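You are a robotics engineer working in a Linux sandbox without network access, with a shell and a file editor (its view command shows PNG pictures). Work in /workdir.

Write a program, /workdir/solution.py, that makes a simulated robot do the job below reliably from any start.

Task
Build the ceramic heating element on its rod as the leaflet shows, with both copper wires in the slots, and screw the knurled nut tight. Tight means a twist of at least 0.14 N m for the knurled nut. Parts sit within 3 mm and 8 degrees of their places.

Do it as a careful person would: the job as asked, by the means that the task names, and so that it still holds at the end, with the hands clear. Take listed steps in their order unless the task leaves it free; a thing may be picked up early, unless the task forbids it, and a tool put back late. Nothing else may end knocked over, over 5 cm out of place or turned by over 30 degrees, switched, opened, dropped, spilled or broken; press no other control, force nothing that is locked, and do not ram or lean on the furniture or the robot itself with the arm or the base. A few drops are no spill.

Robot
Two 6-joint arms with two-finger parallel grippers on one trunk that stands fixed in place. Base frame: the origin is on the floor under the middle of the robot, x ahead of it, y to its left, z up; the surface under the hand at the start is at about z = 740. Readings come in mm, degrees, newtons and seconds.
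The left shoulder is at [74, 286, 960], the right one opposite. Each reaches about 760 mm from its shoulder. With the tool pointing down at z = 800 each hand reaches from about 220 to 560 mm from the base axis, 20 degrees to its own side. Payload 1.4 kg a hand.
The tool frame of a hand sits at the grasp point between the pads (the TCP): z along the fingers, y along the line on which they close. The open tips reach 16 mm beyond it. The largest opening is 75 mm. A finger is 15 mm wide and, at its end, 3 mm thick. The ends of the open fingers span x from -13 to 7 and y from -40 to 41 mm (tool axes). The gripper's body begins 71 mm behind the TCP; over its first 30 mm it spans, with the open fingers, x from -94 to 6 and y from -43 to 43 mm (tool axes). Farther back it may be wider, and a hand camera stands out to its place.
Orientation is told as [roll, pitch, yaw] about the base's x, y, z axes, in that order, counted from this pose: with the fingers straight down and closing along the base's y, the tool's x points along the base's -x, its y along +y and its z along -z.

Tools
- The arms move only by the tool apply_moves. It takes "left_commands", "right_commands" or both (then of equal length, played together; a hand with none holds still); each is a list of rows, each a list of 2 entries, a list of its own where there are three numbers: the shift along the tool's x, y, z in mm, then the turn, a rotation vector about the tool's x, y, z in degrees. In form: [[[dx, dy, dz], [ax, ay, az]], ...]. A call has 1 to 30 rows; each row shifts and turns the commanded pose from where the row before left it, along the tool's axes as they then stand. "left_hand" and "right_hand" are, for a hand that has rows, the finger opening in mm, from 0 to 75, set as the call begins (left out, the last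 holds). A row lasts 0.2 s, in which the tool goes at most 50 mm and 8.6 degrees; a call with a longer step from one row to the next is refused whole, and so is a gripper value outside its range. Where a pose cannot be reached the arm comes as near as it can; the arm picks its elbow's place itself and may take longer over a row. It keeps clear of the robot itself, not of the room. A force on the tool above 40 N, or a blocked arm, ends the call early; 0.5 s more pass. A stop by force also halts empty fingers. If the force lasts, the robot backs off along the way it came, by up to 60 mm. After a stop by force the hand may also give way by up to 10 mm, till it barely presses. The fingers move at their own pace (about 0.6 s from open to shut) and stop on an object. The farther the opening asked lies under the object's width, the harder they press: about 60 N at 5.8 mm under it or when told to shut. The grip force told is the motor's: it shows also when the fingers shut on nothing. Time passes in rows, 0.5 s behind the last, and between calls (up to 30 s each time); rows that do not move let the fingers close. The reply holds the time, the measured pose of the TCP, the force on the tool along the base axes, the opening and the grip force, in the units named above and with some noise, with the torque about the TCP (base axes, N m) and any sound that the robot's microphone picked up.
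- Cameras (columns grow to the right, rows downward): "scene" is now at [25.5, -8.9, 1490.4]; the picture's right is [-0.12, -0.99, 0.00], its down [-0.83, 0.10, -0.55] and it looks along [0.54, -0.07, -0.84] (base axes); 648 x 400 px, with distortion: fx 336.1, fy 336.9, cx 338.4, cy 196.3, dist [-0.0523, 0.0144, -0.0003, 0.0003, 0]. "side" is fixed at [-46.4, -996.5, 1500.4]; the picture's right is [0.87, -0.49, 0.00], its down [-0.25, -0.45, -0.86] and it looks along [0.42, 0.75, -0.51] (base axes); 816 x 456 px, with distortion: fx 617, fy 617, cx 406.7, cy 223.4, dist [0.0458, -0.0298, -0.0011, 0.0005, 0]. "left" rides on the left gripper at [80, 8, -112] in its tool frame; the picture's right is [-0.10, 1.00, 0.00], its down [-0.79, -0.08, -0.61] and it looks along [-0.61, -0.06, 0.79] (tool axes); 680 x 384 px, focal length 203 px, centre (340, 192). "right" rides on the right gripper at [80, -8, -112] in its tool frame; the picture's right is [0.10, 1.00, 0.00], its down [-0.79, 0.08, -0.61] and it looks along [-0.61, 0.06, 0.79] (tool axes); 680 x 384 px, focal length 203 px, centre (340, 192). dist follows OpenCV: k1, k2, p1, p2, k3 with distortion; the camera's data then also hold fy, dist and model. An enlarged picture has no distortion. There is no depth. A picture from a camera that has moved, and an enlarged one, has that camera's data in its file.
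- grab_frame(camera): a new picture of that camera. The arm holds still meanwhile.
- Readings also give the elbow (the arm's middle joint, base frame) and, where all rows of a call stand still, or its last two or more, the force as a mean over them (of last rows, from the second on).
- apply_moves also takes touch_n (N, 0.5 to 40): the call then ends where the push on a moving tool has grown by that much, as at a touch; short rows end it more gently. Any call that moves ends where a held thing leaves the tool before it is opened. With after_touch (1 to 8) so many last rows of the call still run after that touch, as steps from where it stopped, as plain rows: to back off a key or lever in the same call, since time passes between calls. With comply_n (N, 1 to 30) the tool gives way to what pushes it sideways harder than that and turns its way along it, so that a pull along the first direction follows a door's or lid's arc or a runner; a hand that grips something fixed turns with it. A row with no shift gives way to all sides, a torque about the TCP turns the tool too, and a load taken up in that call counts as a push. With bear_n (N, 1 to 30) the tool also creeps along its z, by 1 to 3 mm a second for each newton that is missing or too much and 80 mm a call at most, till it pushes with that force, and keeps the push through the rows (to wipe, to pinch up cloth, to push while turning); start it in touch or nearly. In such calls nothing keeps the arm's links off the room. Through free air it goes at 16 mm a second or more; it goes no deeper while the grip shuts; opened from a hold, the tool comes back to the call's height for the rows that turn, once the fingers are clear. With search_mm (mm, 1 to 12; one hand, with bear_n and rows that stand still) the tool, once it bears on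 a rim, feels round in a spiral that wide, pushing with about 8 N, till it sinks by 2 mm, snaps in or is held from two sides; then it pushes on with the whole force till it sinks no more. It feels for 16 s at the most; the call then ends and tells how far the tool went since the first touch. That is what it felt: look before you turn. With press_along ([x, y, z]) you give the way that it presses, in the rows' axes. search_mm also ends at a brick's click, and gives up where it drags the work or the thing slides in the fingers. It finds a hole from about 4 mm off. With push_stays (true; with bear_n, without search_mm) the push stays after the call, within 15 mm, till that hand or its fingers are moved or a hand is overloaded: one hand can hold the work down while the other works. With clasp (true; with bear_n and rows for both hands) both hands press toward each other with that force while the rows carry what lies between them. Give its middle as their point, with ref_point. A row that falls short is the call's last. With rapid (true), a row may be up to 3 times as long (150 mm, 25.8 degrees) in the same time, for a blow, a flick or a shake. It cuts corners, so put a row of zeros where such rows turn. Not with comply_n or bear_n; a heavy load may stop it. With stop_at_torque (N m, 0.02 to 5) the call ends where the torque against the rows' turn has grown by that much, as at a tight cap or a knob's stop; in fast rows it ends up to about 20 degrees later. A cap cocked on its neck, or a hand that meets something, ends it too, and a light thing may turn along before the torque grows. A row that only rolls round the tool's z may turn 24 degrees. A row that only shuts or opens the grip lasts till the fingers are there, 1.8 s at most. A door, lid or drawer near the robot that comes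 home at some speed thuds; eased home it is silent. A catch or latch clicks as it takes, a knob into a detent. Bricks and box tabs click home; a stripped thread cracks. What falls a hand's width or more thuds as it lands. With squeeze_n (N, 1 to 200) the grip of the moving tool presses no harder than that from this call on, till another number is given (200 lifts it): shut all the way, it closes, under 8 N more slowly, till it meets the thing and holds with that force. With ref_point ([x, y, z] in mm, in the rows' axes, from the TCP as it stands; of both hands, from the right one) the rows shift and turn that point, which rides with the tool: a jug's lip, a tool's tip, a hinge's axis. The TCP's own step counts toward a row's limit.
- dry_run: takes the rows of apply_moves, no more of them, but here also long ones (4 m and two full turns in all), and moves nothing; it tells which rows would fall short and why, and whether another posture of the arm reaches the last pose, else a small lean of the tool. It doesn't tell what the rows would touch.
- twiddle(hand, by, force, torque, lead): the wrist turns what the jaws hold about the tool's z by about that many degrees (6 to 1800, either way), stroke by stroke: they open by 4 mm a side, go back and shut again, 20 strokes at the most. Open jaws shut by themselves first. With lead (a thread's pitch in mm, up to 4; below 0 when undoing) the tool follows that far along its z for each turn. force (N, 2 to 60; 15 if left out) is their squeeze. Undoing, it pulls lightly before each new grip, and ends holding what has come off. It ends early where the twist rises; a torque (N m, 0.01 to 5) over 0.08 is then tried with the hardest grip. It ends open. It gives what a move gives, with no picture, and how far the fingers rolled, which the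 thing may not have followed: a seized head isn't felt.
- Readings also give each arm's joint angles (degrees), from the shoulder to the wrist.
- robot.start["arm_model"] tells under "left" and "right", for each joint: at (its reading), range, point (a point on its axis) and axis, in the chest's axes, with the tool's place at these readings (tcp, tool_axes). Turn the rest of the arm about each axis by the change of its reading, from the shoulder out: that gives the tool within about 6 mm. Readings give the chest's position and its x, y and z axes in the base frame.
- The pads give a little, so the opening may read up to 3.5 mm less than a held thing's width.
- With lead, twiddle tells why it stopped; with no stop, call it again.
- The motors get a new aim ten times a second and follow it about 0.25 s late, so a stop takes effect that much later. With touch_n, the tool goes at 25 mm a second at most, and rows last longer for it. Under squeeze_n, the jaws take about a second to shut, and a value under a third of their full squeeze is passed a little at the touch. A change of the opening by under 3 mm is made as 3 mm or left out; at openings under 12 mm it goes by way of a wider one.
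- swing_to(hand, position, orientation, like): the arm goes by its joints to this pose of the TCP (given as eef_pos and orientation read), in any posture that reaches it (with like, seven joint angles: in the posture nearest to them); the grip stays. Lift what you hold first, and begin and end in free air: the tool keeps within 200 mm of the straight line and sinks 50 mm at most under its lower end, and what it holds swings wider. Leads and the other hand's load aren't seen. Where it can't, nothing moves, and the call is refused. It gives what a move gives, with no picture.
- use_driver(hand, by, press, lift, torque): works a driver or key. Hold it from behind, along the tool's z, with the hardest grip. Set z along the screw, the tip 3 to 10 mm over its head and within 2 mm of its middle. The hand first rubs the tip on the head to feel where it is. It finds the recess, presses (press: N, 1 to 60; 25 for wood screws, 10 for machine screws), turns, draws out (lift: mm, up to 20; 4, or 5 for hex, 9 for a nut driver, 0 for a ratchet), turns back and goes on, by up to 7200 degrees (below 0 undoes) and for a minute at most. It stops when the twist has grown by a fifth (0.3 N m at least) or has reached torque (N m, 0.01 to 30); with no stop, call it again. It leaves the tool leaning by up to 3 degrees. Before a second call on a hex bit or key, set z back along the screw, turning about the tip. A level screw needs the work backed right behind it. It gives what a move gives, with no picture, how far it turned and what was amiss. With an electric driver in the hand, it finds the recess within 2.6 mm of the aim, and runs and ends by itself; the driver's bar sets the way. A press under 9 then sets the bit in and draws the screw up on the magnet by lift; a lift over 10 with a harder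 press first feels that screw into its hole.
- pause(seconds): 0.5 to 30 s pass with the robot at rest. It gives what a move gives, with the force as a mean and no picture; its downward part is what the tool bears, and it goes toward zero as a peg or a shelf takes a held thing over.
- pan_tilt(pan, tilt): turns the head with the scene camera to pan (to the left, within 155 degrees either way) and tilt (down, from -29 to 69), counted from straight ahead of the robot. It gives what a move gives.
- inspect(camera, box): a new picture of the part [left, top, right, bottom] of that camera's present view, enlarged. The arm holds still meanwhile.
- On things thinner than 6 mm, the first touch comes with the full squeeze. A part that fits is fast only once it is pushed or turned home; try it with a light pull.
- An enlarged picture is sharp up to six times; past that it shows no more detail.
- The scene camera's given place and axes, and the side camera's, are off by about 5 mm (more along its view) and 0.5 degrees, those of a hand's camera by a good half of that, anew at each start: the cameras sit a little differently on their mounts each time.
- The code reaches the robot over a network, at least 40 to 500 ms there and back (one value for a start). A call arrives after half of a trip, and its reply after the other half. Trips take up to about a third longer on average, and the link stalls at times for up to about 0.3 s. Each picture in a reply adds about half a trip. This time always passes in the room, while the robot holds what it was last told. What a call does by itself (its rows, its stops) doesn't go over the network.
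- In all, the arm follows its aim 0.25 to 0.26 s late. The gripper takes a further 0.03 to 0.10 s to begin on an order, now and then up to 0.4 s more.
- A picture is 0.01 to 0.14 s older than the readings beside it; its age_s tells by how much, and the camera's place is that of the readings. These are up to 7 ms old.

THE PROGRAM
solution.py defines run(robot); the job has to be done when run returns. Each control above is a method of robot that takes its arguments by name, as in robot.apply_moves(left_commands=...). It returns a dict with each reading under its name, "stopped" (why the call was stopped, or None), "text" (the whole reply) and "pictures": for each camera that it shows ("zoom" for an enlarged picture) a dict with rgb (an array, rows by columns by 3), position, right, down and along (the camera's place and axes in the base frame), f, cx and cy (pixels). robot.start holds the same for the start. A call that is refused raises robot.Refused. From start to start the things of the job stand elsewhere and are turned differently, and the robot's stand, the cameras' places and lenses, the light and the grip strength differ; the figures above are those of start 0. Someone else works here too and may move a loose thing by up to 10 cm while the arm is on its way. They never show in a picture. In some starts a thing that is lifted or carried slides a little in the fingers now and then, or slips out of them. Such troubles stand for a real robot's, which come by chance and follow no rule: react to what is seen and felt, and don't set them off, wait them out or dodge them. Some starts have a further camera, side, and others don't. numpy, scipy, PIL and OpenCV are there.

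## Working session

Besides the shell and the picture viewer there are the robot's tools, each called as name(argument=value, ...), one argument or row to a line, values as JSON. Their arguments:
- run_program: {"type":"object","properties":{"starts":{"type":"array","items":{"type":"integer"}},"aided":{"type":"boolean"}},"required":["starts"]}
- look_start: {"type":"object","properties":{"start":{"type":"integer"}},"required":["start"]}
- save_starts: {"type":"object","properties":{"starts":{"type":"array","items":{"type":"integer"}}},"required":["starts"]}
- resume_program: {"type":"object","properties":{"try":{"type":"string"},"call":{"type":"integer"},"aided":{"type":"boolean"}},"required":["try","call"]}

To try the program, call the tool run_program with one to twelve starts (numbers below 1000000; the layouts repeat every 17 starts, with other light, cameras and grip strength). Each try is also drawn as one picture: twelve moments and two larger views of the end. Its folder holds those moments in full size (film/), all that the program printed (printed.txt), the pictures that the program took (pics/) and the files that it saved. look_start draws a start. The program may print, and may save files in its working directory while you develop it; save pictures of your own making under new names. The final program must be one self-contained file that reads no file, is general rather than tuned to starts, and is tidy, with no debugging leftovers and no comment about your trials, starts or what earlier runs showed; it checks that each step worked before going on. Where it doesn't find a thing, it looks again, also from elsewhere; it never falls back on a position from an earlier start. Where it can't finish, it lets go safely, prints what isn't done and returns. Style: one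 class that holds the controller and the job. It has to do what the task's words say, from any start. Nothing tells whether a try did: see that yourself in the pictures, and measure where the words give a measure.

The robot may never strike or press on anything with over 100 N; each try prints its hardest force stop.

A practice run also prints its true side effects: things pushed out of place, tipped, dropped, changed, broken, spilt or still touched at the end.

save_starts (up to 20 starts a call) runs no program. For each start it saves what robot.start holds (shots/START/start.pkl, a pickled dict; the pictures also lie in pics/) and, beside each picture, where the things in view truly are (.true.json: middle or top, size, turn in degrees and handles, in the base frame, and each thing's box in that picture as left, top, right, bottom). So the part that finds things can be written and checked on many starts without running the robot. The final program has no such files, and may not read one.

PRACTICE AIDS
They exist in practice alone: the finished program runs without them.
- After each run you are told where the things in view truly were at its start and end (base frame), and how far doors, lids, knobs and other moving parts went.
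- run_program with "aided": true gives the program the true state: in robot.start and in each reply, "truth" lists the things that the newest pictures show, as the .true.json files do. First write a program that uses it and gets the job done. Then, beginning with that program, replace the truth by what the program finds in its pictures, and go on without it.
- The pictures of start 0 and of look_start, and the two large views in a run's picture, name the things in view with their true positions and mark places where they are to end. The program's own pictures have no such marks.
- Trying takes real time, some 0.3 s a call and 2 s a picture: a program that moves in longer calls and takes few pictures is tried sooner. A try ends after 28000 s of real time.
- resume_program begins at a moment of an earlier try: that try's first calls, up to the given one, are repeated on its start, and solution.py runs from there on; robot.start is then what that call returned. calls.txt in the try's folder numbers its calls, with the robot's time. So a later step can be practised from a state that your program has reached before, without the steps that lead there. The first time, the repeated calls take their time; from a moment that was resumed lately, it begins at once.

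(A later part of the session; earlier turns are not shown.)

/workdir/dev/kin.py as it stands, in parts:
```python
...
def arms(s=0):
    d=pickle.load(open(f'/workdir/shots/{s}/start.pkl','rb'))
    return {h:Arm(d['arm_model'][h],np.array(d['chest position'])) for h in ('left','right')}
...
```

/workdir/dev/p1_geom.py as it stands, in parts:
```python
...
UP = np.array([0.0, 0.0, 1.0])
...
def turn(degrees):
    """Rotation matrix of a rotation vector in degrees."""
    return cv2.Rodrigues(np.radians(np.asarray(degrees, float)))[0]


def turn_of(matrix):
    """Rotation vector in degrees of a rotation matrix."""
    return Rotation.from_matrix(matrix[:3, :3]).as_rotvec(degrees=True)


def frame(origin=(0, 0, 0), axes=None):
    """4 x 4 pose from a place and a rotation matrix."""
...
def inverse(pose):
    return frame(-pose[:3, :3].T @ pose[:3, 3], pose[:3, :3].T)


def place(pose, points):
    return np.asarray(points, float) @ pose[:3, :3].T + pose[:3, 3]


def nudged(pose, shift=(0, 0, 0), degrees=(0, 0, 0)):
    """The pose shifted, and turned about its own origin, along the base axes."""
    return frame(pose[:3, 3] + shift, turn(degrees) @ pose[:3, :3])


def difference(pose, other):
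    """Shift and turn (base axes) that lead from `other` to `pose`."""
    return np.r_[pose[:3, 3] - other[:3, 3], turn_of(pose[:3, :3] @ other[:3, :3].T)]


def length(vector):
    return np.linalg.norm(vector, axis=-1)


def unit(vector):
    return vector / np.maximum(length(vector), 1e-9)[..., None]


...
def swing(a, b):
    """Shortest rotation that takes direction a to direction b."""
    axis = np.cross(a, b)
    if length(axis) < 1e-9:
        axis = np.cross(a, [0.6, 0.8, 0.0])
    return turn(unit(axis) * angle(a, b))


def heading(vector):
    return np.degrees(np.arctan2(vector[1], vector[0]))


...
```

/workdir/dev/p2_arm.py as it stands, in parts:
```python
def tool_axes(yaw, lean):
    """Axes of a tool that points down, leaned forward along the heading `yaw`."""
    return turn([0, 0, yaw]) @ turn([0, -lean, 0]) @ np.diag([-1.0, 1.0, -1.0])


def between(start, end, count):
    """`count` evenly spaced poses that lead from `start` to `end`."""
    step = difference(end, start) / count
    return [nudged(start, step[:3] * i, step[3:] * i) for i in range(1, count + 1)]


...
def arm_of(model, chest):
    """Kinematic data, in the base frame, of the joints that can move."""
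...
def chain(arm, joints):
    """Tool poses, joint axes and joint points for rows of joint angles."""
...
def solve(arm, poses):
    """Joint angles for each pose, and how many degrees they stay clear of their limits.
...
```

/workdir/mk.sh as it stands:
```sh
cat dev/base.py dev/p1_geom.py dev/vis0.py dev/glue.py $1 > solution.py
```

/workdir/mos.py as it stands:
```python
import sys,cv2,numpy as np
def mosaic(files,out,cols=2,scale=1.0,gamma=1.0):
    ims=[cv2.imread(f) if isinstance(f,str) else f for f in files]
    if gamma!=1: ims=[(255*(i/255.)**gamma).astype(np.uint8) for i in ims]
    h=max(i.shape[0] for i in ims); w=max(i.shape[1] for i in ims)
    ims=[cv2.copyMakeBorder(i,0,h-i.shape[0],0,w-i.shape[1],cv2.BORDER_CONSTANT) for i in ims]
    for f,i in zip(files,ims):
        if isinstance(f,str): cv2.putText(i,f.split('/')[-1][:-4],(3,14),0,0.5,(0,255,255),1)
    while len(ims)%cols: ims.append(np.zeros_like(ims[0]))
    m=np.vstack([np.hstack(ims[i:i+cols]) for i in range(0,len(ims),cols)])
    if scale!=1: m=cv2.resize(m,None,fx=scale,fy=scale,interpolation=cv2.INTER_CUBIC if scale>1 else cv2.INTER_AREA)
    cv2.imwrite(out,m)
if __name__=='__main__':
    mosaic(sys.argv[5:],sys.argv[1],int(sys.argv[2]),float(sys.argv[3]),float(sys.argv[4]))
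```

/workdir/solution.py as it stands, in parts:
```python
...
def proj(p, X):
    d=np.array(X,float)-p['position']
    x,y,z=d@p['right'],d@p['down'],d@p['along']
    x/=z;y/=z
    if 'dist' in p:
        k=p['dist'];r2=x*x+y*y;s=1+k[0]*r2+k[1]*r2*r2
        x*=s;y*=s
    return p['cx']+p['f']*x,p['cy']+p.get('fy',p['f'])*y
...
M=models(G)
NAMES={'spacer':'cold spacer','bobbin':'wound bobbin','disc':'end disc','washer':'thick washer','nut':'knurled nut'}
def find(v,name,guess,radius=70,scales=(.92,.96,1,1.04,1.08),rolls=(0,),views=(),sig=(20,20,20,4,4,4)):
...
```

```bash
cd /workdir && cat > dev/p3_vision.py <<'E'


# ---------------------------------------------------------------- shapes

SLOT_HALF_ANGLE = np.radians(15.0)
SLOT_FLOOR = 10.0
ROD_LENGTH = 138.0
ROD_RADIUS = 2.9
WIRE_OFFSET = 13.5
WIRE_RADIUS = 1.55
WIRE_DROP = 33.0
THREAD_LENGTH = 21.3


def solid(profile, rims=None, slots=False, windows=False, at=(0, 0, 0)):
    """A turned body. `profile` holds (radius, z) from top to bottom; `rims` are its sharp edges."""
    return Record(profile=np.array(profile, float), slots=slots, windows=windows,
                  rims=range(len(profile)) if rims is None else rims, at=np.array(at, float))


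def kind_of(name, height, radius, body, grip_at=0.0, flips=True):
    return Record(name=name, height=height, radius=radius, model=[body], slots=body.slots,
                  grip_at=grip_at, flips=flips)


SPACER = kind_of("cold spacer", 22, 17.5,
                 solid([(3.5, 11), (17.5, 11), (17.5, -10.4), (3.5, -10.4)], slots=True))
BOBBIN = kind_of("wound bobbin", 28, 17.5,
                 solid([(3.5, 14), (17.5, 14), (17.5, -13.2), (3.5, -13.2)], slots=True, windows=True))
DISC = kind_of("end disc", 12, 17.5,
               solid([(3.5, 6), (13.6, 6), (17.5, 2.1), (17.5, -5.3), (3.5, -5.3)]), -1.5, False)
WASHER = kind_of("thick washer", 4, 10.0,
                 solid([(3.95, 2), (9.7, 2), (10, 1.7), (10, -1.45), (9.7, -1.75), (3.95, -1.75)], (0, 2, 3)))
NUT = kind_of("knurled nut", 14, 11.8,
              solid([(3.1, 7), (11, 7), (11.8, 6.1), (11.8, -1.9), (11, -2.8), (6.5, -2.8), (6.5, -5.8),
                     (3.1, -5.8)], (0, 1, 2, 3, 6, 7)), 2.0, False)
ORDER = [SPACER, BOBBIN, BOBBIN, BOBBIN, DISC, WASHER, NUT]


def head_model(bare):
    """The top `bare` mm of the rod and its wires. The origin is the rod's tip, the wires lie on x."""
    levels = [0, -1.6, -min(THREAD_LENGTH, bare - 0.1), -bare]
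    rod = solid([(0, 0), *zip([1.95] + [ROD_RADIUS] * 3, levels), (0, -bare)],
                (1, 3) if bare > THREAD_LENGTH + 2 else (1,))
    if bare < WIRE_DROP + 10:
        return [rod]
    wire = [(0, -WIRE_DROP), (0.7, -WIRE_DROP), (WIRE_RADIUS, -WIRE_DROP - 2.1), (WIRE_RADIUS, -bare), (0, -bare)]
    return [rod] + [solid(wire, (1,), at=(side * WIRE_OFFSET, 0, 0)) for side in (1, -1)]


def inside(body, points):
    local = points - body.at
    radius, z = np.hypot(local[..., 0], local[..., 1]), local[..., 2]
    wall = body.profile[1:-1][::-1]
    outer = np.interp(z, wall[:, 1] + np.arange(len(wall)) * 1e-6, wall[:, 0])
    hit = (z > wall[0, 1] + 0.05) & (z < wall[-1, 1] - 0.05)
    hit &= (radius < outer - 0.05) & (radius > body.profile[:, 0].min() + 0.05)
    if body.slots:
        beside = np.abs(local[..., 1]) > np.abs(local[..., 0]) * np.tan(SLOT_HALF_ANGLE) + 0.05
        hit &= (radius < SLOT_FLOOR - 0.05) | beside
    return hit


def polar(radius, phi, z):
    return np.array([radius * np.cos(phi), radius * np.sin(phi), z])


def segment(start, end, count):
    """Points and tangents along a straight edge."""
    share = (np.arange(count)[:, None] + 0.5) / count
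    return np.hstack([start + (end - start) * share, np.tile(unit(end - start), (count, 1))])


def arc(radius, z, first, last, count):
    """Points and tangents along a level arc."""
    phi = first + (last - first) * (np.arange(count) + 0.5) / count
    return np.c_[radius * np.cos(phi), radius * np.sin(phi), np.full(count, z), -np.sin(phi), np.cos(phi), 0 * phi]


def fixed_edges(body):
    """The sharp edges of a body."""
    found, half = [], SLOT_HALF_ANGLE
    for radius, z in body.profile[list(body.rims)]:
        if not (body.slots and radius > SLOT_FLOOR):
            found.append(arc(radius, z, 0, 2 * np.pi, max(24, int(6.3 * radius))))
            continue
        for middle in (0, np.pi):
            found.append(arc(radius, z, middle + half, middle + np.pi - half, 45))
            found.append(arc(SLOT_FLOOR, z, middle - half, middle + half, 5))
            found += [segment(polar(SLOT_FLOOR, phi, z), polar(radius, phi, z), 7)
                      for phi in (middle - half, middle + half)]
    radius, top, bottom = body.profile[:, 0].max(), body.profile[0, 1], body.profile[-1, 1]
    if body.slots:
        found += [segment(polar(radius, phi, top), polar(radius, phi, bottom), int(top - bottom))
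                  for phi in (-half, half, np.pi - half, np.pi + half)]
    if body.windows:
        for middle in np.radians([45, 90, 135, 225, 270, 315]):
            found += [segment(polar(radius, phi, 11.25), polar(radius, phi, -11.25), 10)
                      for phi in (middle - 0.12, middle + 0.12)]
            found += [arc(radius, z, middle - 0.08, middle + 0.08, 2) for z in (11.25, -11.25)]
    return np.vstack(found)


def edges(body, eye):
    """Sharp edges and silhouettes of a body as seen from `eye`: rows of point and tangent."""
    if not hasattr(body, "sharp"):
        body.sharp = fixed_edges(body)
    found, eye = [body.sharp], eye - body.at
    for (r1, z1), (r2, z2) in zip(body.profile[1:-2], body.profile[2:-1]):
        if z1 - z2 < 1.2:
            continue
        cosine = (r1 + (r2 - r1) * (eye[2] - z1) / (z2 - z1)) / length(eye[:2])
        for side in (1, -1) if abs(cosine) < 0.98 else ():
            phi = np.arctan2(eye[1], eye[0]) + side * np.arccos(cosine)
            if not (body.slots and abs(np.sin(phi)) < np.sin(SLOT_HALF_ANGLE)):
                found.append(segment(polar(r1, phi, z1), polar(r2, phi, z2), int(np.clip(z1 - z2, 8, 40))))
    return np.vstack(found) + np.r_[body.at, 0, 0, 0]


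# ---------------------------------------------------------------- fitting shapes to pictures

RAY_STEPS = np.array([0.3, 0.7, 1.3, 2, 3, 4.5, 6, 8, 10, 13, 16, 20, 24, 28, 33, 39, 46])
FAINT_EDGE = 0.04


def view_of(picture):
    left, _, right = np.linalg.svd(np.array([picture["right"], picture["down"], picture["along"]], float))
    rgb = picture["rgb"].astype(np.float32)
    return Record(eye=np.array(picture["position"], float), axes=left @ right, f=picture["f"],
                  centre=np.array([picture["cx"], picture["cy"]]) - 0.5, size=np.array(rgb.shape[1::-1]),
                  rgb=cv2.GaussianBlur(rgb, (0, 0), 0.8), fields={}, screens=[])


def project(view, points):
    local = (points - view.eye) @ view.axes.T
    return view.centre + view.f * local[..., :2] / local[..., 2:]


def ray(view, pixels):
    plane = (np.asarray(pixels, float) - view.centre) / view.f
    return unit(plane @ view.axes[:2] + view.axes[2])


def outline(view, model, pose):
    """The model's edge points that the view shows: their places, pixels and picture normals."""
    eye = place(inverse(pose), view.eye)
    found = np.vstack([edges(body, eye) for body in model])
    sight = found[:, None, :3] + unit(eye - found[:, :3])[:, None] * RAY_STEPS[:, None]
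    hidden = np.any([inside(body, sight).any(1) for body in model], 0)
    for test, where in view.screens:
        hidden |= test(place(inverse(where) @ pose, sight)).any(1)
    points = place(pose, found[:, :3])
    pixels = project(view, points)
    along = unit(project(view, points + 0.05 * found[:, 3:] @ pose[:3, :3].T) - pixels)
    shown = ~hidden & np.all((pixels > 3) & (pixels < view.size - 4), 1)
    return points[shown], pixels[shown], along[shown, ::-1] * [-1, 1]


def nearest_edges(view, pixels, normals, reach):
    """Distance along each normal to the likeliest edge within `reach` pixels, and its weight."""
    steps = np.arange(-reach - 1, reach + 1.01, 0.5)
    colours = 0
    for aside in (-2, 0, 2):
        spots = pixels[:, None] + steps[:, None] * normals[:, None] + aside * normals[:, None, ::-1] * [1, -1]
        colours = colours + cv2.remap(view.rgb, spots.astype(np.float32), None, cv2.INTER_LINEAR,
                                      borderMode=cv2.BORDER_REPLICATE) / 3
    slope = length(colours[:, 2:] - colours[:, :-2]) / (colours.mean((1, 2))[:, None] + 10)
    steps, middle = steps[2:-2], slope[:, 1:-1]
    merit = (middle >= slope[:, :-2]) & (middle > slope[:, 2:])
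    merit = merit * np.sqrt(middle) * np.exp(-(steps / reach) ** 2)
    best, row = merit.argmax(1), np.arange(len(pixels))
    before, peak, after = slope[row, best], slope[row, best + 1], slope[row, best + 2]
    distance = steps[best] + 0.25 * (before - after) / np.minimum(before - 2 * peak + after, -1e-9)
    found = merit.max(1) > 0
    return np.where(found, distance, 0), found * peak ** 2 / (peak ** 2 + FAINT_EDGE ** 2)


def refine(views, model, pose, expected, doubt, reaches=(8, 5, 3, 2, 2)):
    """Fit the pose to the edges in the views, held near `expected` by `doubt` (mm, degrees)."""
    spring = np.diag(20 / np.repeat(doubt, 3) ** 2)
    for reach in reaches:
        terms = []
        for view in views:
            points, pixels, normals = outline(view, model, pose)
            if len(points):
                local = (points - view.eye) @ view.axes.T
                depth = local[:, 2:]
                pull = np.hstack([normals, -(normals * local[:, :2]).sum(1, keepdims=True) / depth])
                pull = pull * view.f / depth @ view.axes
                slopes = np.hstack([pull, np.radians(np.cross(points - pose[:3, 3], pull))])
                terms.append((slopes, *nearest_edges(view, pixels, normals, reach)))
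        if sum(len(term[1]) for term in terms) < 20:
            return Record(pose=pose, score=0.0)
        slopes, distance, weight = map(np.concatenate, zip(*terms))
        step, back = np.zeros(6), spring @ difference(expected, pose)
        for slack in reach * np.array([0.6, 0.6, 0.25, 0.25, 0.25]):
            trust = weight / (1 + ((distance - slopes @ step) / slack) ** 2) ** 2
            step = np.linalg.solve(slopes.T * trust @ slopes + spring, slopes.T @ (trust * distance) + back)
        pose = nudged(pose, step[:3], step[3:])
    return Record(pose=pose, score=float(np.mean(weight * (np.abs(distance - slopes @ step) < 1))))


def edge_field(view, shrink):
    """Strength and doubled direction of the picture's edges, at a reduced size."""
    if shrink not in view.fields:
        level = np.log(view.rgb + 10)
        gx, gy = cv2.Sobel(level, -1, 1, 0) / 8, cv2.Sobel(level, -1, 0, 1) / 8
        xx, yy, xy = (gx * gx).sum(2), (gy * gy).sum(2), (gx * gy).sum(2)
        field = np.dstack([xx - yy, 2 * xy]) / (xx + yy + FAINT_EDGE ** 2)[..., None]
        view.fields[shrink] = cv2.GaussianBlur(field, (0, 0), 0.8 * shrink)[::shrink, ::shrink]
    return view.fields[shrink]


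def sweep(view, model, pose, reach, shrink=2):
    """Slide the model's outline up to `reach` mm across the picture, to where it lies on edges."""
    _, pixels, normals = outline(view, model, pose)
    if len(pixels) < 20:
        return Record(pose=pose, score=0.0)
    margin = int(reach * view.f / length(pose[:3, 3] - view.eye) / shrink) + 1
    cells = np.round(pixels / shrink).astype(int)
    low, high = cells.min(0), cells.max(0) + 1
    pattern = np.zeros((*(high - low)[::-1], 2), np.float32)
    doubled = np.c_[normals[:, 0] ** 2 - normals[:, 1] ** 2, 2 * normals[:, 0] * normals[:, 1]]
    np.add.at(pattern, tuple((cells - low).T[::-1]), doubled / len(cells))
    field = np.pad(edge_field(view, shrink), ((margin, margin), (margin, margin), (0, 0)))
    window = field[low[1]:high[1] + 2 * margin, low[0]:high[0] + 2 * margin]
    _, score, _, at = cv2.minMaxLoc(cv2.matchTemplate(window, pattern, cv2.TM_CCORR))
    aim = ray(view, project(view, pose[:3, 3]) + (np.array(at) - margin) * shrink)
    about_eye = frame(view.eye, swing(pose[:3, 3] - view.eye, aim)) @ frame(-view.eye)
    return Record(pose=about_eye @ pose, score=score)


def locate(views, model, guesses, reach, doubt, tries=3):
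    """Best fit of the model within `reach` mm of any of the guessed poses."""
    view, swept = views[0], []
    for guess in guesses:
        sight = guess[:3, 3] - view.eye
        count = int(reach / length(sight) / 0.04 + 0.5)
        swept += [sweep(view, model, nudged(guess, sight * 0.04 * k), reach) for k in range(-min(count, 3), min(count, 3) + 1)]
    swept.sort(key=lambda fit: -fit.score)
    return max((refine(views, model, fit.pose, fit.pose, doubt) for fit in swept[:tries]), key=lambda fit: fit.score)
E
cat > dev/p4_control.py <<'E'


# ---------------------------------------------------------------- the controller

STRETCHED_ELBOW = 25.0
TREMBLE = np.array([0.6, 0.9, -1.2, 1.1, 0.9, 0.6])
HANDS = ("left", "right")


def other(hand):
    return HANDS[hand == "left"]


class Job:
    def __init__(self, robot):
        self.robot = robot
        self.readings = start = robot.start
        chest = frame(start["chest position"], np.array(start["chest axes"]).T)
        self.arms = {hand: arm_of(start["arm_model"][hand], chest) for hand in HANDS}
        self.aim = {hand: self.tool(hand) for hand in HANDS}
        self.sag = {hand: np.zeros(6) for hand in HANDS}
        self.lenses = {name: view_of(start["pictures"][name]) for name in ("scene", *HANDS)}
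        self.mounts = {hand: inverse(self.tool(hand)) @ frame(self.lenses[hand].eye, self.lenses[hand].axes.T)
                       for hand in HANDS}

    # ------------------------------------------------------------ readings and motion

    def call(self, control, **arguments):
        reply = getattr(self.robot, control)(**arguments)
        if "left_eef_pos" in reply:
            self.readings = reply
        return reply

    def tool(self, hand):
        """The tool's pose as it is read."""
        axes = Rotation.from_euler("xyz", self.readings[hand + "_orientation"], degrees=True).as_matrix()
        return frame(self.readings[hand + "_eef_pos"], axes @ tool_axes(0, 0))

    def follow(self, hand, poses, opening=None, **options):
        """Lead the commanded pose through `poses`, one a row. False if the arm was stopped."""
        if opening is not None:
            options[hand + "_hand"] = float(opening)
        for first in range(0, len(poses), 30):
            rows = []
            for pose in poses[first:first + 30]:
                step = inverse(self.aim[hand]) @ pose
                rows.append([step[:3, 3].tolist(), turn_of(step).tolist()])
                self.aim[hand] = pose
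            if self.call("apply_moves", **{hand + "_commands": rows}, **options)["stopped"]:
                self.aim[hand] = self.tool(hand)
                return False
        return True

    def move(self, hand, *poses, pace=35.0, **options):
        """Go along straight lines through `poses`, at `pace` mm a row."""
        rows = [self.aim[hand]]
        for pose in poses:
            way = difference(pose, rows[-1])
            rows += between(rows[-1], pose, int(max(length(way[:3]) / pace, length(way[3:]) / 8)) + 1)
        return self.follow(hand, rows[1:], **options)

    def ease(self, hand, pose, rows=8, **options):
        """Go a short way while the joints tremble less and less, which undoes their friction."""
        arm = self.arms[hand]
        joints = solve(arm, [self.aim[hand], pose])[0]
        count = np.arange(rows + 1)[:, None]
        middle = joints[1] + (joints[0] - joints[1]) * np.maximum(0, 1 - (count + 1) / 3)
        return self.follow(hand, list(chain(arm, middle + TREMBLE * (1 - count / rows) * (-1) ** count)[0]), **options)

    def approach(self, hand, pose, gain=0.7):
        """One eased step that brings the read pose to `pose`, allowing for the arm's sag."""
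        sag = self.sag[hand]
        self.ease(hand, nudged(pose, -sag[:3], -sag[3:]))
        error = difference(self.tool(hand), pose)
        sag += gain * np.clip(error, -8, 8)
        return error

    def settle(self, hand, pose, level=1.0, height=2.0):
        """Bring the read pose to within `level` mm sideways and `height` mm in height of `pose`."""
        for attempt in range(8):
            error = self.approach(hand, pose, 0.9 if attempt == 0 else 0.6)
            slack = 1 + 0.15 * attempt
            if length(error[:2]) < level * slack and abs(error[2]) < height * slack:
                return True
        return False

    def fingers(self, hand, opening, **options):
        self.follow(hand, [self.aim[hand]] * (5 if opening == 0 else 2), opening, **options)

    def look(self, camera, middle, span):
        """An enlarged picture that shows `span` mm from top to bottom round the point `middle`."""
        lens = self.lenses[camera]
        if camera in HANDS:
            pose = self.tool(camera) @ self.mounts[camera]
            lens.eye, lens.axes = pose[:3, 3], pose[:3, :3].T
        depth = (middle - lens.eye) @ lens.axes[2]
        stretch = length(middle - lens.eye) / depth
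        half = lens.size / 2 * np.clip(span * stretch * lens.f / depth / lens.size[1], 1 / 6, 1)
        centre = np.clip(project(lens, middle), half, lens.size - half)
        reply = self.call("inspect", camera=camera, box=np.r_[centre - half, centre + half].tolist())
        return view_of(reply["pictures"]["zoom"])
E
cat > dev/spy.py <<'E'


# ================================================================ development harness
import pickle, builtins, time, traceback
np.set_printoptions(precision=2, suppress=True, linewidth=220)
_out = open('out.txt', 'w')
def print(*a, **k): builtins.print(*a, **k, file=_out); _out.flush()
LOG = []; TRUTH = {}; CUR = Record(t=0)
class Spy:
    def __init__(s, robot):
        s._r = robot; s.start = robot.start; s.Refused = robot.Refused; s.note('start', {}, robot.start)
    def note(s, name, k, r):
        LOG.append((name, k, {a: b for a, b in r.items() if a != 'pictures'},
                    {c: {a: (b if a != 'rgb' else cv2.imencode('.jpg', b[..., ::-1], [1, 96, cv2.IMWRITE_JPEG_SAMPLING_FACTOR, cv2.IMWRITE_JPEG_SAMPLING_FACTOR_444])[1]) for a, b in p.items()} for c, p in r.get('pictures', {}).items()}))
        CUR.t = r.get('t', CUR.t)
        if r.get('stopped'): print('  !! stopped', len(LOG) - 1, name, r['stopped'])
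        txt = r.get('text', '')
        for line in txt.split('\n'):
            if 'sound' in line.lower() or 'hear' in line.lower(): print('  !! sound', len(LOG) - 1, line)
        for n in {t['name'] for t in r.get('truth', [])}: TRUTH[n] = [t for t in r['truth'] if t['name'] == n]
    def __getattr__(s, name):
        def f(**k):
            r = getattr(s._r, name)(**k); s.note(name, k, r); return r
        return f
def truth(name, near=None):
    L = TRUTH.get(name, [])
    if near is not None and L: L = [min(L, key=lambda t: length(np.array(t['centre']) - near))]
    return [(*map(int, t['centre']), int(t['yaw']), t['tilt']) for t in L]
def overlay(view, *mp):
    im = (255 * (view.rgb[..., ::-1] / view.rgb.max()) ** .7).astype(np.uint8).copy()
    for m, pose in mp:
        for q in outline(view, m, pose)[1]: cv2.circle(im, tuple(np.round(q * 16).astype(int)), 10, (0, 255, 0), -1, cv2.LINE_AA, 4)
    return im[::-1, ::-1].copy() if view.axes[1, 2] > 0 else im
def pic(name, view, *mp): cv2.imwrite(f'v{len(LOG) - 1:04d}_{name}.jpg', overlay(view, *mp))
def say(*a): print(f'[{len(LOG) - 1} {CUR.t:.0f}s]', *a)
def save(): pickle.dump(LOG, open('log.pkl', 'wb'))
E
cat > dev/e6.py <<'E'
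def fuse(rels, eyes):
    """rels: poses in the head frame; eyes: camera places in the head frame"""
    A=np.zeros((6,6)); b=np.zeros(6)
    for rel,eye in zip(rels,eyes):
        a=np.outer(unit(eye),unit(eye)); W=np.zeros((6,6))
        W[:3,:3]=(np.eye(3)-a)/.2**2+a/3**2; W[3:,3:]=(np.eye(3)-a)/1.5**2+a/.4**2
        A+=W; b+=W@difference(rel,rels[0])
    x=np.linalg.solve(A,b); return nudged(rels[0],x[:3],x[3:])
class X(Job):
    def show(s,h,tag=''):
        r=s.readings; say(tag,h[0],s.tool(h)[:3,3],'err',difference(s.tool(h),s.aim[h]),'F',r[h+'_force'],'M',r[h+'_moment'],'gap',r[h+'_finger_gap'],r[h+'_finger_force'])
    def pick(s,h,K,guess,yaw,lean,depth=8,squeeze=20):
        g=frame((0,0,K.grip_at),turn([0,0,yaw-heading(guess[:3,0])])@tool_axes(0,lean))@frame((3,0,-depth))
        above=nudged(guess@g,(0,0,45))
        a=s.aim[h].copy(); a[2,3]=970
        s.move(h,a,nudged(above,(0,0,90)),above,opening=2*K.radius+25)
        v=s.look(h,guess[:3,3],75); f=locate([v],K.model,[guess],18,(20,4)); P=f.pose; pic('pre',v,(K.model,P)); say('seen',f.score,difference(P,guess))
        def fix(P): return P if K.slots else frame(P[:3,3],swing(guess[:3,2],P[:3,2])@guess[:3,:3])
        P=fix(P)
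        s.move(h,nudged(P@g,(0,0,10)),pace=15); s.settle(h,nudged(P@g,(0,0,5)),2,3)
        for it in range(3):
            v=s.look(h,P[:3,3],55); f=locate([v],K.model,[P],4,(5,2)); pic('at',v,(K.model,f.pose)); say('seen',f.score,difference(f.pose,P)); P=fix(f.pose)
            e=difference(s.tool(h),P@g)
            if length(e[:2])<1.5 and abs(e[2])<1.5: break
            s.settle(h,P@g,1.,1.2)
        s.show(h,'at'); s.fingers(h,0,squeeze_n=squeeze); s.show(h,'closed')
        H=inverse(s.tool(h))@P
        s.move(h,nudged(s.aim[h],(0,0,60)),pace=15)
        v=s.look(h,(s.tool(h)@H)[:3,3],55); f=locate([v],K.model,[s.tool(h)@H],6,(5,4)); pic('held',v,(K.model,f.pose))
        H2=inverse(s.tool(h))@f.pose; say('held',f.score,H2[:3,3],difference(H2,H),truth(K.name,s.tool(h)[:3,3]))
        if not K.slots: H2=frame(H2[:3,3],swing(H[:3,2],H2[:3,2])@H[:3,:3])
        return H2
    def measure(s,h,K,first=False):
        w=other(h); M=head_model(s.bare); foot=frame((0,0,-K.height/2))
        P=s.tool(h)@s.H; hd=s.own
        v=s.look(h,hd[:3,3]+[0,0,(P[2,3]+K.height/2-hd[2,3]-min(s.bare,45))/2],P[2,3]+K.height/2-hd[2,3]+min(s.bare,45)+(30 if first else 12))
        if first:
            G=[nudged(hd,degrees=turn([0,0,0])@(v.axes[2]*r+UP*y)) for r in (-3,0,3) for y in (-4,0,4)]
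            v2=s.look(h,hd[:3,3]-[0,0,s.bare/2],s.bare+50)
            fh=locate([v2,v],M,G,18,(20,3),6); pic('wide',v2,(M,fh.pose))
        else: fh=locate([v],M,[hd],3,(2,.5))
        fp=locate([v],K.model,[P],3,(2,2)); pic('own',v,(M,fh.pose),(K.model,fp.pose))
        P=fp.pose if K.slots else frame(fp.pose[:3,3],swing(P[:3,2],fp.pose[:3,2])@P[:3,:3])
        s.H=inverse(s.tool(h))@P; r1=inverse(fh.pose)@P@foot
        u=s.look(w,s.wit[:3,3]+[0,0,0 if first else -8],130 if first else 90)
        if first:
            G=[nudged(s.wit,degrees=(u.axes[2]*r+UP*y)) for r in (-3,0,3) for y in (-4,0,4)]
            u2=s.look(w,s.wit[:3,3]-[0,0,s.bare/2],s.bare+60)
            wh=locate([u2,u],M,G,22,(20,3),6); pic('wwide',u2,(M,wh.pose))
        else: wh=locate([u],M,[s.wit],3,(2,.5))
        wp=locate([u],K.model,[wh.pose@r1@inverse(foot)],5 if first else 3,(1.5,1.)); pic('wit',u,(M,wh.pose),(K.model,wp.pose))
        r2=inverse(wh.pose)@wp.pose@foot
        r=fuse([r1,r2],[place(inverse(fh.pose),v.eye),place(inverse(wh.pose),u.eye)])
        s.own=P@foot@inverse(r); s.wit=wh.pose
        T=truth(K.name,P[:3,3]); TH=truth('element head')
        d=lambda r:np.r_[turn([0,0,90])@r[:3,3],turn_of(turn([0,0,90])@r[:3,:3]@s.flip.T@turn([0,0,-90]))]
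        say('scores',np.array([fh.score,fp.score,wh.score,wp.score]),'own',d(r1),'wit',d(r2),'\n     fused',d(r),'true',np.array(T[0][:3])-TH[0][:3]-[0,0,81+K.height/2],T[0][3:],TH)
        return r
    def thread(s,h,K,yaw):
        w=other(h); sg=1 if w=='left' else -1; head=frame([520,0,914],turn([0,0,90]))
        wy=yaw-80*sg
        s.move(w,frame(head[:3,3]+turn([0,0,wy])@[-125,0,75],tool_axes(wy,52)),opening=75)
        s.own=head; s.wit=head
        R=tool_axes(yaw,42)@s.H[:3,:3]; a=heading(R[:,0])-90
        s.flip=turn([0,0,180*round(a/180) if K.slots else a])
        def goal(gap): return s.own@frame((0,0,gap+K.height/2),s.flip)@inverse(s.H)
        a=s.aim[h].copy(); a[2,3]=985; s.move(h,a,goal(30))
        r=s.measure(h,K,True)
        s.move(h,goal(14),pace=8)
        for it in range(7):
            s.settle(h,goal(5),.7,2); s.show(h)
            r=s.measure(h,K)
            if length(r[:2,3])<.7 and r[2,3]<8: break
        for gap in (1,-3,-7):
            s.approach(h,goal(gap),0); s.show(h,f'gap {gap}'); r=s.measure(h,K)
        return goal
def run(robot):
    s=X(Spy(robot)); s.bare=138.
    try:
        s.move('left',frame([330,250,980],tool_axes(-30,30))); s.move('right',frame([400,-200,970],tool_axes(30,30)))
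        h='right'; K=SPACER
        s.H=s.pick(h,K,frame([567,-76,763],turn([0,0,77])),25,42)
        goal=s.thread(h,K,38)
        for i in range(6):
            s.move(h,nudged(s.aim[h],(0,0,-19)),pace=6); s.show(h,'slide'); say(truth(K.name),truth('element head'))
            v=s.look(h,(s.tool(h)@s.H)[:3,3],100); pic('slide',v)
            v=s.look('left',np.array([520,0,870]),240); pic('wslide',v)
        s.fingers(h,60); s.show(h,'open'); say(truth(K.name),truth('element head'))
        v=s.look('left',np.array([520,0,870]),240); pic('wslide',v)
        s.move(h,nudged(s.aim[h],turn([0,0,38])@[-70,0,40])); say(truth(K.name),truth('element head'))
        v=s.look(h,np.array([520,0,830]),200); pic('done',v)
    except Exception: print(traceback.format_exc())
    save()
E
echo 'cat dev/p1_geom.py dev/p2_arm.py dev/p3_vision.py dev/p4_control.py dev/spy.py "$@" > solution.py' > mk.sh; sh mk.sh dev/e6.py; python3 -c "import solution"; rm -f out.txt
cat > dev/logs.py <<'E'
import pickle,cv2,numpy as np,glob
def load(run):
    L=pickle.load(open(glob.glob(f'/workdir/runs/{run}*')[0]+'/log.pkl','rb'))
    for e in L:
        for c,p in e[3].items():
            if 'rgb' in p and p['rgb'].ndim<3:
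                jpg=p['rgb'].ravel()[0]==255; p['rgb']=cv2.imdecode(p['rgb'],1)
                if jpg: p['rgb']=p['rgb'][...,::-1].copy()
    return L
E
```

```text
(no output)
```

run_program(
  starts=[5],
  aided=true,
)

```text
start 5: the program ran to its end; ended at 122 s after 84 calls; force stops 0; side effects: none; picture: runs/009_start5/film.png
truly, at the start (base frame, mm): cold spacer middle [567.0, -76.0, 763.0], turned 77.0 degrees; wound bobbin middle [467.0, 259.0, 766.0], turned 63.0 degrees; wound bobbin middle [535.0, 290.0, 754.0], turned 109.0 degrees; wound bobbin middle [620.0, 64.0, 766.0], turned 128.0 degrees; end disc middle [550.0, -210.0, 767.0], turned -90.0 degrees; thick washer middle [460.0, -110.0, 763.0], turned -90.0 degrees; knurled nut middle [505.0, -90.0, 759.0], turned 41.0 degrees; blue t-shirt middle [472.0, -448.0, 784.0], its own corners (two of the hem, then the upper outer ends) [[378.0, -456.0, 743.0], [482.0, -429.0, 742.0], [391.0, -576.0, 752.0], [403.0, -388.0, 741.0]], the middle of its top edge [582.0, -479.0, 744.0], 12% lying open; folded blue t-shirt middle [381.0, -802.0, 769.0], turned -89.0 degrees; folded blue t-shirt middle [387.0, -798.0, 749.0], turned -91.0 degrees
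truly, at the end (base frame, mm): cold spacer middle [637.0, 10.0, 763.0], turned -84.0 degrees; wound bobbin middle [467.0, 259.0, 766.0], turned 63.0 degrees; wound bobbin middle [535.0, 290.0, 754.0], turned 109.0 degrees; wound bobbin middle [620.0, 64.0, 766.0], turned 128.0 degrees; end disc middle [550.0, -210.0, 767.0], turned -90.0 degrees; thick washer middle [460.0, -110.0, 763.0], turned -90.0 degrees; knurled nut middle [505.0, -90.0, 759.0], turned 41.0 degrees; element head middle [520.0, 0.0, 833.0], turned -89.0 degrees; element kit board middle [520.0, 0.0, 754.0], turned -90.0 degrees; dry element leaflet middle [780.0, 106.0, 873.0], turned -85.0 degrees; blue t-shirt middle [472.0, -448.0, 784.0], its own corners (two of the hem, then the upper outer ends) [[378.0, -456.0, 743.0], [482.0, -429.0, 742.0], [391.0, -576.0, 752.0], [403.0, -388.0, 741.0]], the middle of its top edge [582.0, -479.0, 744.0], 12% lying open
```

```bash
cd /workdir && cat runs/009_start5/out.txt | cut -c1-260; ls runs/009_start5/*.jpg | tr '\n' ' ' | sed 's/runs.009_start5.//g'
```

```text
[4 8s] seen 0.8531826138496399 [-6.21  2.64  5.39  0.38 -1.24  0.95]
[8 15s] seen 0.8568997979164124 [-0.76 -0.37 -1.    0.07  0.04 -0.1 ]
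[10 19s] seen 0.829296350479126 [-0.04 -0.31 -0.19  0.01 -0.   -0.04]
[10 19s] at r [552.9 -77.  772. ] err [ 1.68 -0.76  5.52  0.1  -0.52  0.02] F [-2.1, -0.5, 0.4] M [0.0, 0.02, 0.01] gap 59.9 0.1
[11 22s] closed r [553.  -76.9 772. ] err [ 1.78 -0.66  5.52  0.1  -0.52 -0.08] F [-0.7, -1.1, 0.2] M [0.02, 0.0, 0.01] gap 34.7 20.5
[13 24s] held 0.773644745349884 [-1.86  0.86  8.53] [ 0.35  1.32 -0.13  0.14 -0.06  0.13] [(558, -79, 800, 76, 2)]
[19 29s] scores [0.82 0.81 0.85 0.44] own [ 2.68 -7.59 27.48 -0.89  1.13 -4.3 ] wit [ 5.89 -3.91 27.5  -0.76  0.99 -3.38] 
     fused [ 6.22 -4.86 26.26 -0.75  1.23 -3.91] true [ 6. -5. 26.] (88, 2) [(520, 0, 833, -90, 0)]
[24 44s]  r [508.3  -4.6 938.7] err [ -2.44  -2.86 -11.33  -0.98   1.28  -0.22] F [0.7, -0.2, -0.9] M [-0.04, 0.01, 0.0] gap 34.7 20.2
[26 44s] scores [0.65 0.79 0.65 0.18] own [-5.31 -2.5   4.6  -0.05  0.44  0.37] wit [-3.05  0.27  3.79  0.16  0.45  1.08] 
     fused [-2.64 -0.18  3.49  0.06  0.49  0.72] true [-1.  2.  2.] (92, 1) [(520, 0, 833, -90, 0)]
[30 56s]  r [511.5  -3.7 942.3] err [-1.84 -2.06 -6.93 -0.55  0.86 -0.09] F [-0.3, -0.4, -0.4] M [0.02, 0.0, 0.0] gap 34.7 19.7
[32 56s] scores [0.77 0.8  0.76 0.38] own [ 0.62  0.43  6.92  0.21 -0.38  0.13] wit [ 2.86  2.82  7.53  0.23 -0.54  0.78] 
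     fused [ 3.02  2.33  6.61  0.28 -0.33  0.42] true [2. 2. 6.] (91, 0) [(520, 0, 833, -90, 0)]
[33 59s]  r [509.1  -5.5 938.9] err [-1.7  -1.78 -9.52 -0.77  1.08  0.02] F [-0.1, 1.0, -0.7] M [-0.01, 0.0, -0.01] gap 34.7 20.2
[35 59s] scores [0.64 0.77 0.69 0.19] own [-3.62 -3.43  4.76 -0.19 -0.04 -0.12] wit [-3.18 -2.92  4.61 -0.23 -0.07 -0.02] 
     fused [-3.11 -2.99  4.55 -0.2  -0.01 -0.08] true [0. 0. 3.] (91, 1) [(520, 0, 833, -90, 0)]
[38 68s]  r [512.5  -2.5 940.4] err [-1.7  -2.55 -0.7  -0.35  0.37 -0.04] F [-0.3, -0.3, 0.3] M [0.02, 0.0, 0.01] gap 34.7 20.0
[40 68s] scores [0.7  0.81 0.73 0.21] own [ 0.55  0.34  6.19  0.05 -0.22  0.15] wit [-1.43 -2.08  6.73 -0.2  -0.22 -0.46] 
     fused [-1.77 -1.67  7.1  -0.08 -0.23 -0.15] true [4. 3. 5.] (91, 0) [(520, 0, 833, -90, 0)]
[42 75s]  r [514.4  -0.8 937.9] err [-2.77 -2.76 -2.51 -0.43  0.62  0.06] F [-0.6, -1.0, -0.9] M [0.0, -0.01, -0.01] gap 34.7 20.0
[44 75s] scores [0.71 0.8  0.71 0.2 ] own [-0.26  0.76  5.12  0.32 -0.12  0.45] wit [-0.43  0.78  4.5   0.34 -0.01  0.43] 
     fused [-0.33  0.81  4.8   0.3  -0.08  0.45] true [5. 6. 2.] (91, 0) [(520, 0, 833, -90, 0)]
[46 81s]  r [515.4  -1.5 936. ] err [-0.9  -1.54 -4.76 -0.41  0.52  0.07] F [-0.6, 0.4, 0.0] M [0.02, -0.01, 0.0] gap 34.7 20.4
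[48 81s] scores [0.64 0.79 0.67 0.35] own [ 4.38  3.    0.28 -0.39  0.32 -0.11] wit [ 6.27  4.96  0.96 -0.37  0.18  0.38] 
     fused [ 6.39  4.55  0.13 -0.33  0.34  0.11] true [6. 5. 0.] (91, 1) [(520, 0, 833, -90, 0)]
[51 90s]  r [508.6  -7.  940.4] err [ -2.45  -2.27 -11.24  -1.     1.41  -0.06] F [0.7, 0.5, -0.7] M [-0.04, 0.0, 0.01] gap 34.7 20.1
[53 90s] scores [0.69 0.8  0.79 0.36] own [-0.92 -0.67  3.64 -0.42  0.58  0.06] wit [-0.17 -0.68  5.72 -0.5   0.35  0.12] 
     fused [-0.59 -0.75  4.7  -0.38  0.51  0.06] true [-1. -1.  4.] (91, 1) [(520, 0, 833, -90, 0)]
[54 94s] gap 1 r [510.3  -5.7 939.5] err [-1.11 -1.44 -8.28 -0.77  1.04 -0.03] F [0.2, 0.2, 0.1] M [0.02, 0.01, -0.02] gap 34.7 20.4
[56 94s] scores [0.72 0.8  0.77 0.34] own [ 1.14  0.3   3.32  0.02 -0.09  0.01] wit [ 1.86  0.45  4.89 -0.   -0.29  0.08] 
     fused [ 1.56  0.39  4.08  0.07 -0.17  0.01] true [1. 0. 4.] (91, 1) [(520, 0, 833, -90, 0)]
[57 98s] gap -3 r [510.2  -5.8 936. ] err [-1.08 -1.84 -7.54 -0.63  0.88  0.  ] F [-0.2, -0.1, -0.9] M [0.0, 0.02, 0.01] gap 34.7 20.0
[59 98s] scores [0.69 0.79 0.7  0.31] own [ 0.91  0.37 -0.02 -0.03 -0.03  0.25] wit [ 1.61  0.5   1.47 -0.09 -0.25  0.33] 
     fused [ 1.33  0.45  0.69  0.01 -0.1   0.26] true [1. 0. 0.] (91, 1) [(520, 0, 833, -90, 0)]
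[60 102s] gap -7 r [512.3  -4.5 935.7] err [ 0.87 -0.44 -3.71 -0.36  0.32 -0.1 ] F [0.4, 1.2, 0.3] M [-0.05, 0.0, 0.01] gap 34.7 20.3
[62 102s] scores [0.7  0.81 0.68 0.3 ] own [ 3.67  1.58 -0.16  0.43 -0.96 -0.08] wit [ 4.31  1.74  1.26  0.26 -1.3  -0.  ] 
     fused [ 4.08  1.68  0.51  0.46 -1.03 -0.09] true [4. 2. 0.] (90, 2) [(520, 0, 833, -90, 0)]
[63 104s] slide r [521.6   0.6 936.3] err [10.17  4.66 15.89  1.69 -2.93 -0.19] F [-0.2, 0.3, 4.5] M [0.0, 0.02, -0.03] gap 34.7 19.9
[63 104s] [(533, 7, 928, 91, 6)] [(524, 2, 835, -90, 3)]
[66 107s] slide r [527.6   4.8 936.5] err [16.17  8.86 35.09  3.18 -5.22 -0.06] F [-0.6, -0.1, 5.3] M [-0.01, 0.02, -0.05] gap 34.7 19.9
[66 107s] [(540, 12, 929, 91, 9)] [(527, 4, 836, -90, 6)]
[69 110s] slide r [532.    8.4 934. ] err [20.57 12.46 51.59  4.66 -7.24  0.11] F [-1.1, -1.4, 5.7] M [0.0, 0.05, 0.05] gap 34.6 19.0
[69 110s] [(544, 16, 928, 92, 2)] [(527, 5, 836, -90, 7)]
[72 112s] slide r [522.4   3.1 877. ] err [10.97  7.16 13.59  2.14 -2.94  0.18] F [1.4, 1.3, 0.7] M [0.2, -0.27, -0.07] gap 34.7 20.2
[72 112s] [(534, 10, 868, 101, 35)] [(515, -1, 835, -90, 4)]
[75 115s] slide r [524.4   3.8 868.4] err [12.97  7.86 23.99  2.53 -3.79  0.08] F [1.0, -0.2, 2.9] M [0.0, 0.02, -0.05] gap 34.4 18.9
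[75 115s] [(537, 11, 860, 100, 34)] [(516, 0, 834, -90, 3)]
[78 117s] slide r [526.2   4.2 851. ] err [14.77  8.26 25.59  2.62 -4.11 -0.07] F [1.2, -0.5, 1.0] M [-0.01, 0.02, 0.0] gap 34.4 18.5
[78 117s] [(539, 11, 843, 99, 33)] [(518, 0, 834, -89, 2)]
[81 120s] open r [517.8  -1.3 837.1] err [ 6.37  2.76 11.69  1.03 -1.65 -0.12] F [-0.1, -0.4, 0.4] M [0.0, -0.03, 0.0] gap 60.5 0.0
[81 120s] [(637, 10, 763, -84, 0)] [(520, 0, 833, -89, 0)]
[83 122s] [(637, 10, 763, -84, 0)] [(520, 0, 833, -89, 0)]
v0004_pre.jpg v0008_at.jpg v0010_at.jpg v0013_held.jpg v0017_own.jpg v0017_wide.jpg v0019_wit.jpg v0019_wwide.jpg v0025_own.jpg v0026_wit.jpg v0031_own.jpg v0032_wit.jpg v0034_own.jpg v0035_wit.jpg v0039_own.jpg v0040_wit.jpg v0043_own.jpg v0044_wit.jpg v0047_own.jpg v0048_wit.jpg v0052_own.jpg v0053_wit.jpg v0055_own.jpg v0056_wit.jpg v0058_own.jpg v0059_wit.jpg v0061_own.jpg v0062_wit.jpg v0064_slide.jpg v0065_wslide.jpg v0067_slide.jpg v0068_wslide.jpg v0070_slide.jpg v0071_wslide.jpg v0073_slide.jpg v0074_wslide.jpg v0076_slide.jpg v0077_wslide.jpg v0079_slide.jpg v0080_wslide.jpg v0082_wslide.jpg v0084_done.jpg 
```

```bash
cd /workdir/runs/009_start5 && python3 ../../mos.py /tmp/a.png 2 1 1 v0019_wit.jpg v0019_wwide.jpg v0040_wit.jpg v0039_own.jpg v0059_wit.jpg v0065_wslide.jpg
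```

```text
(no output)
```

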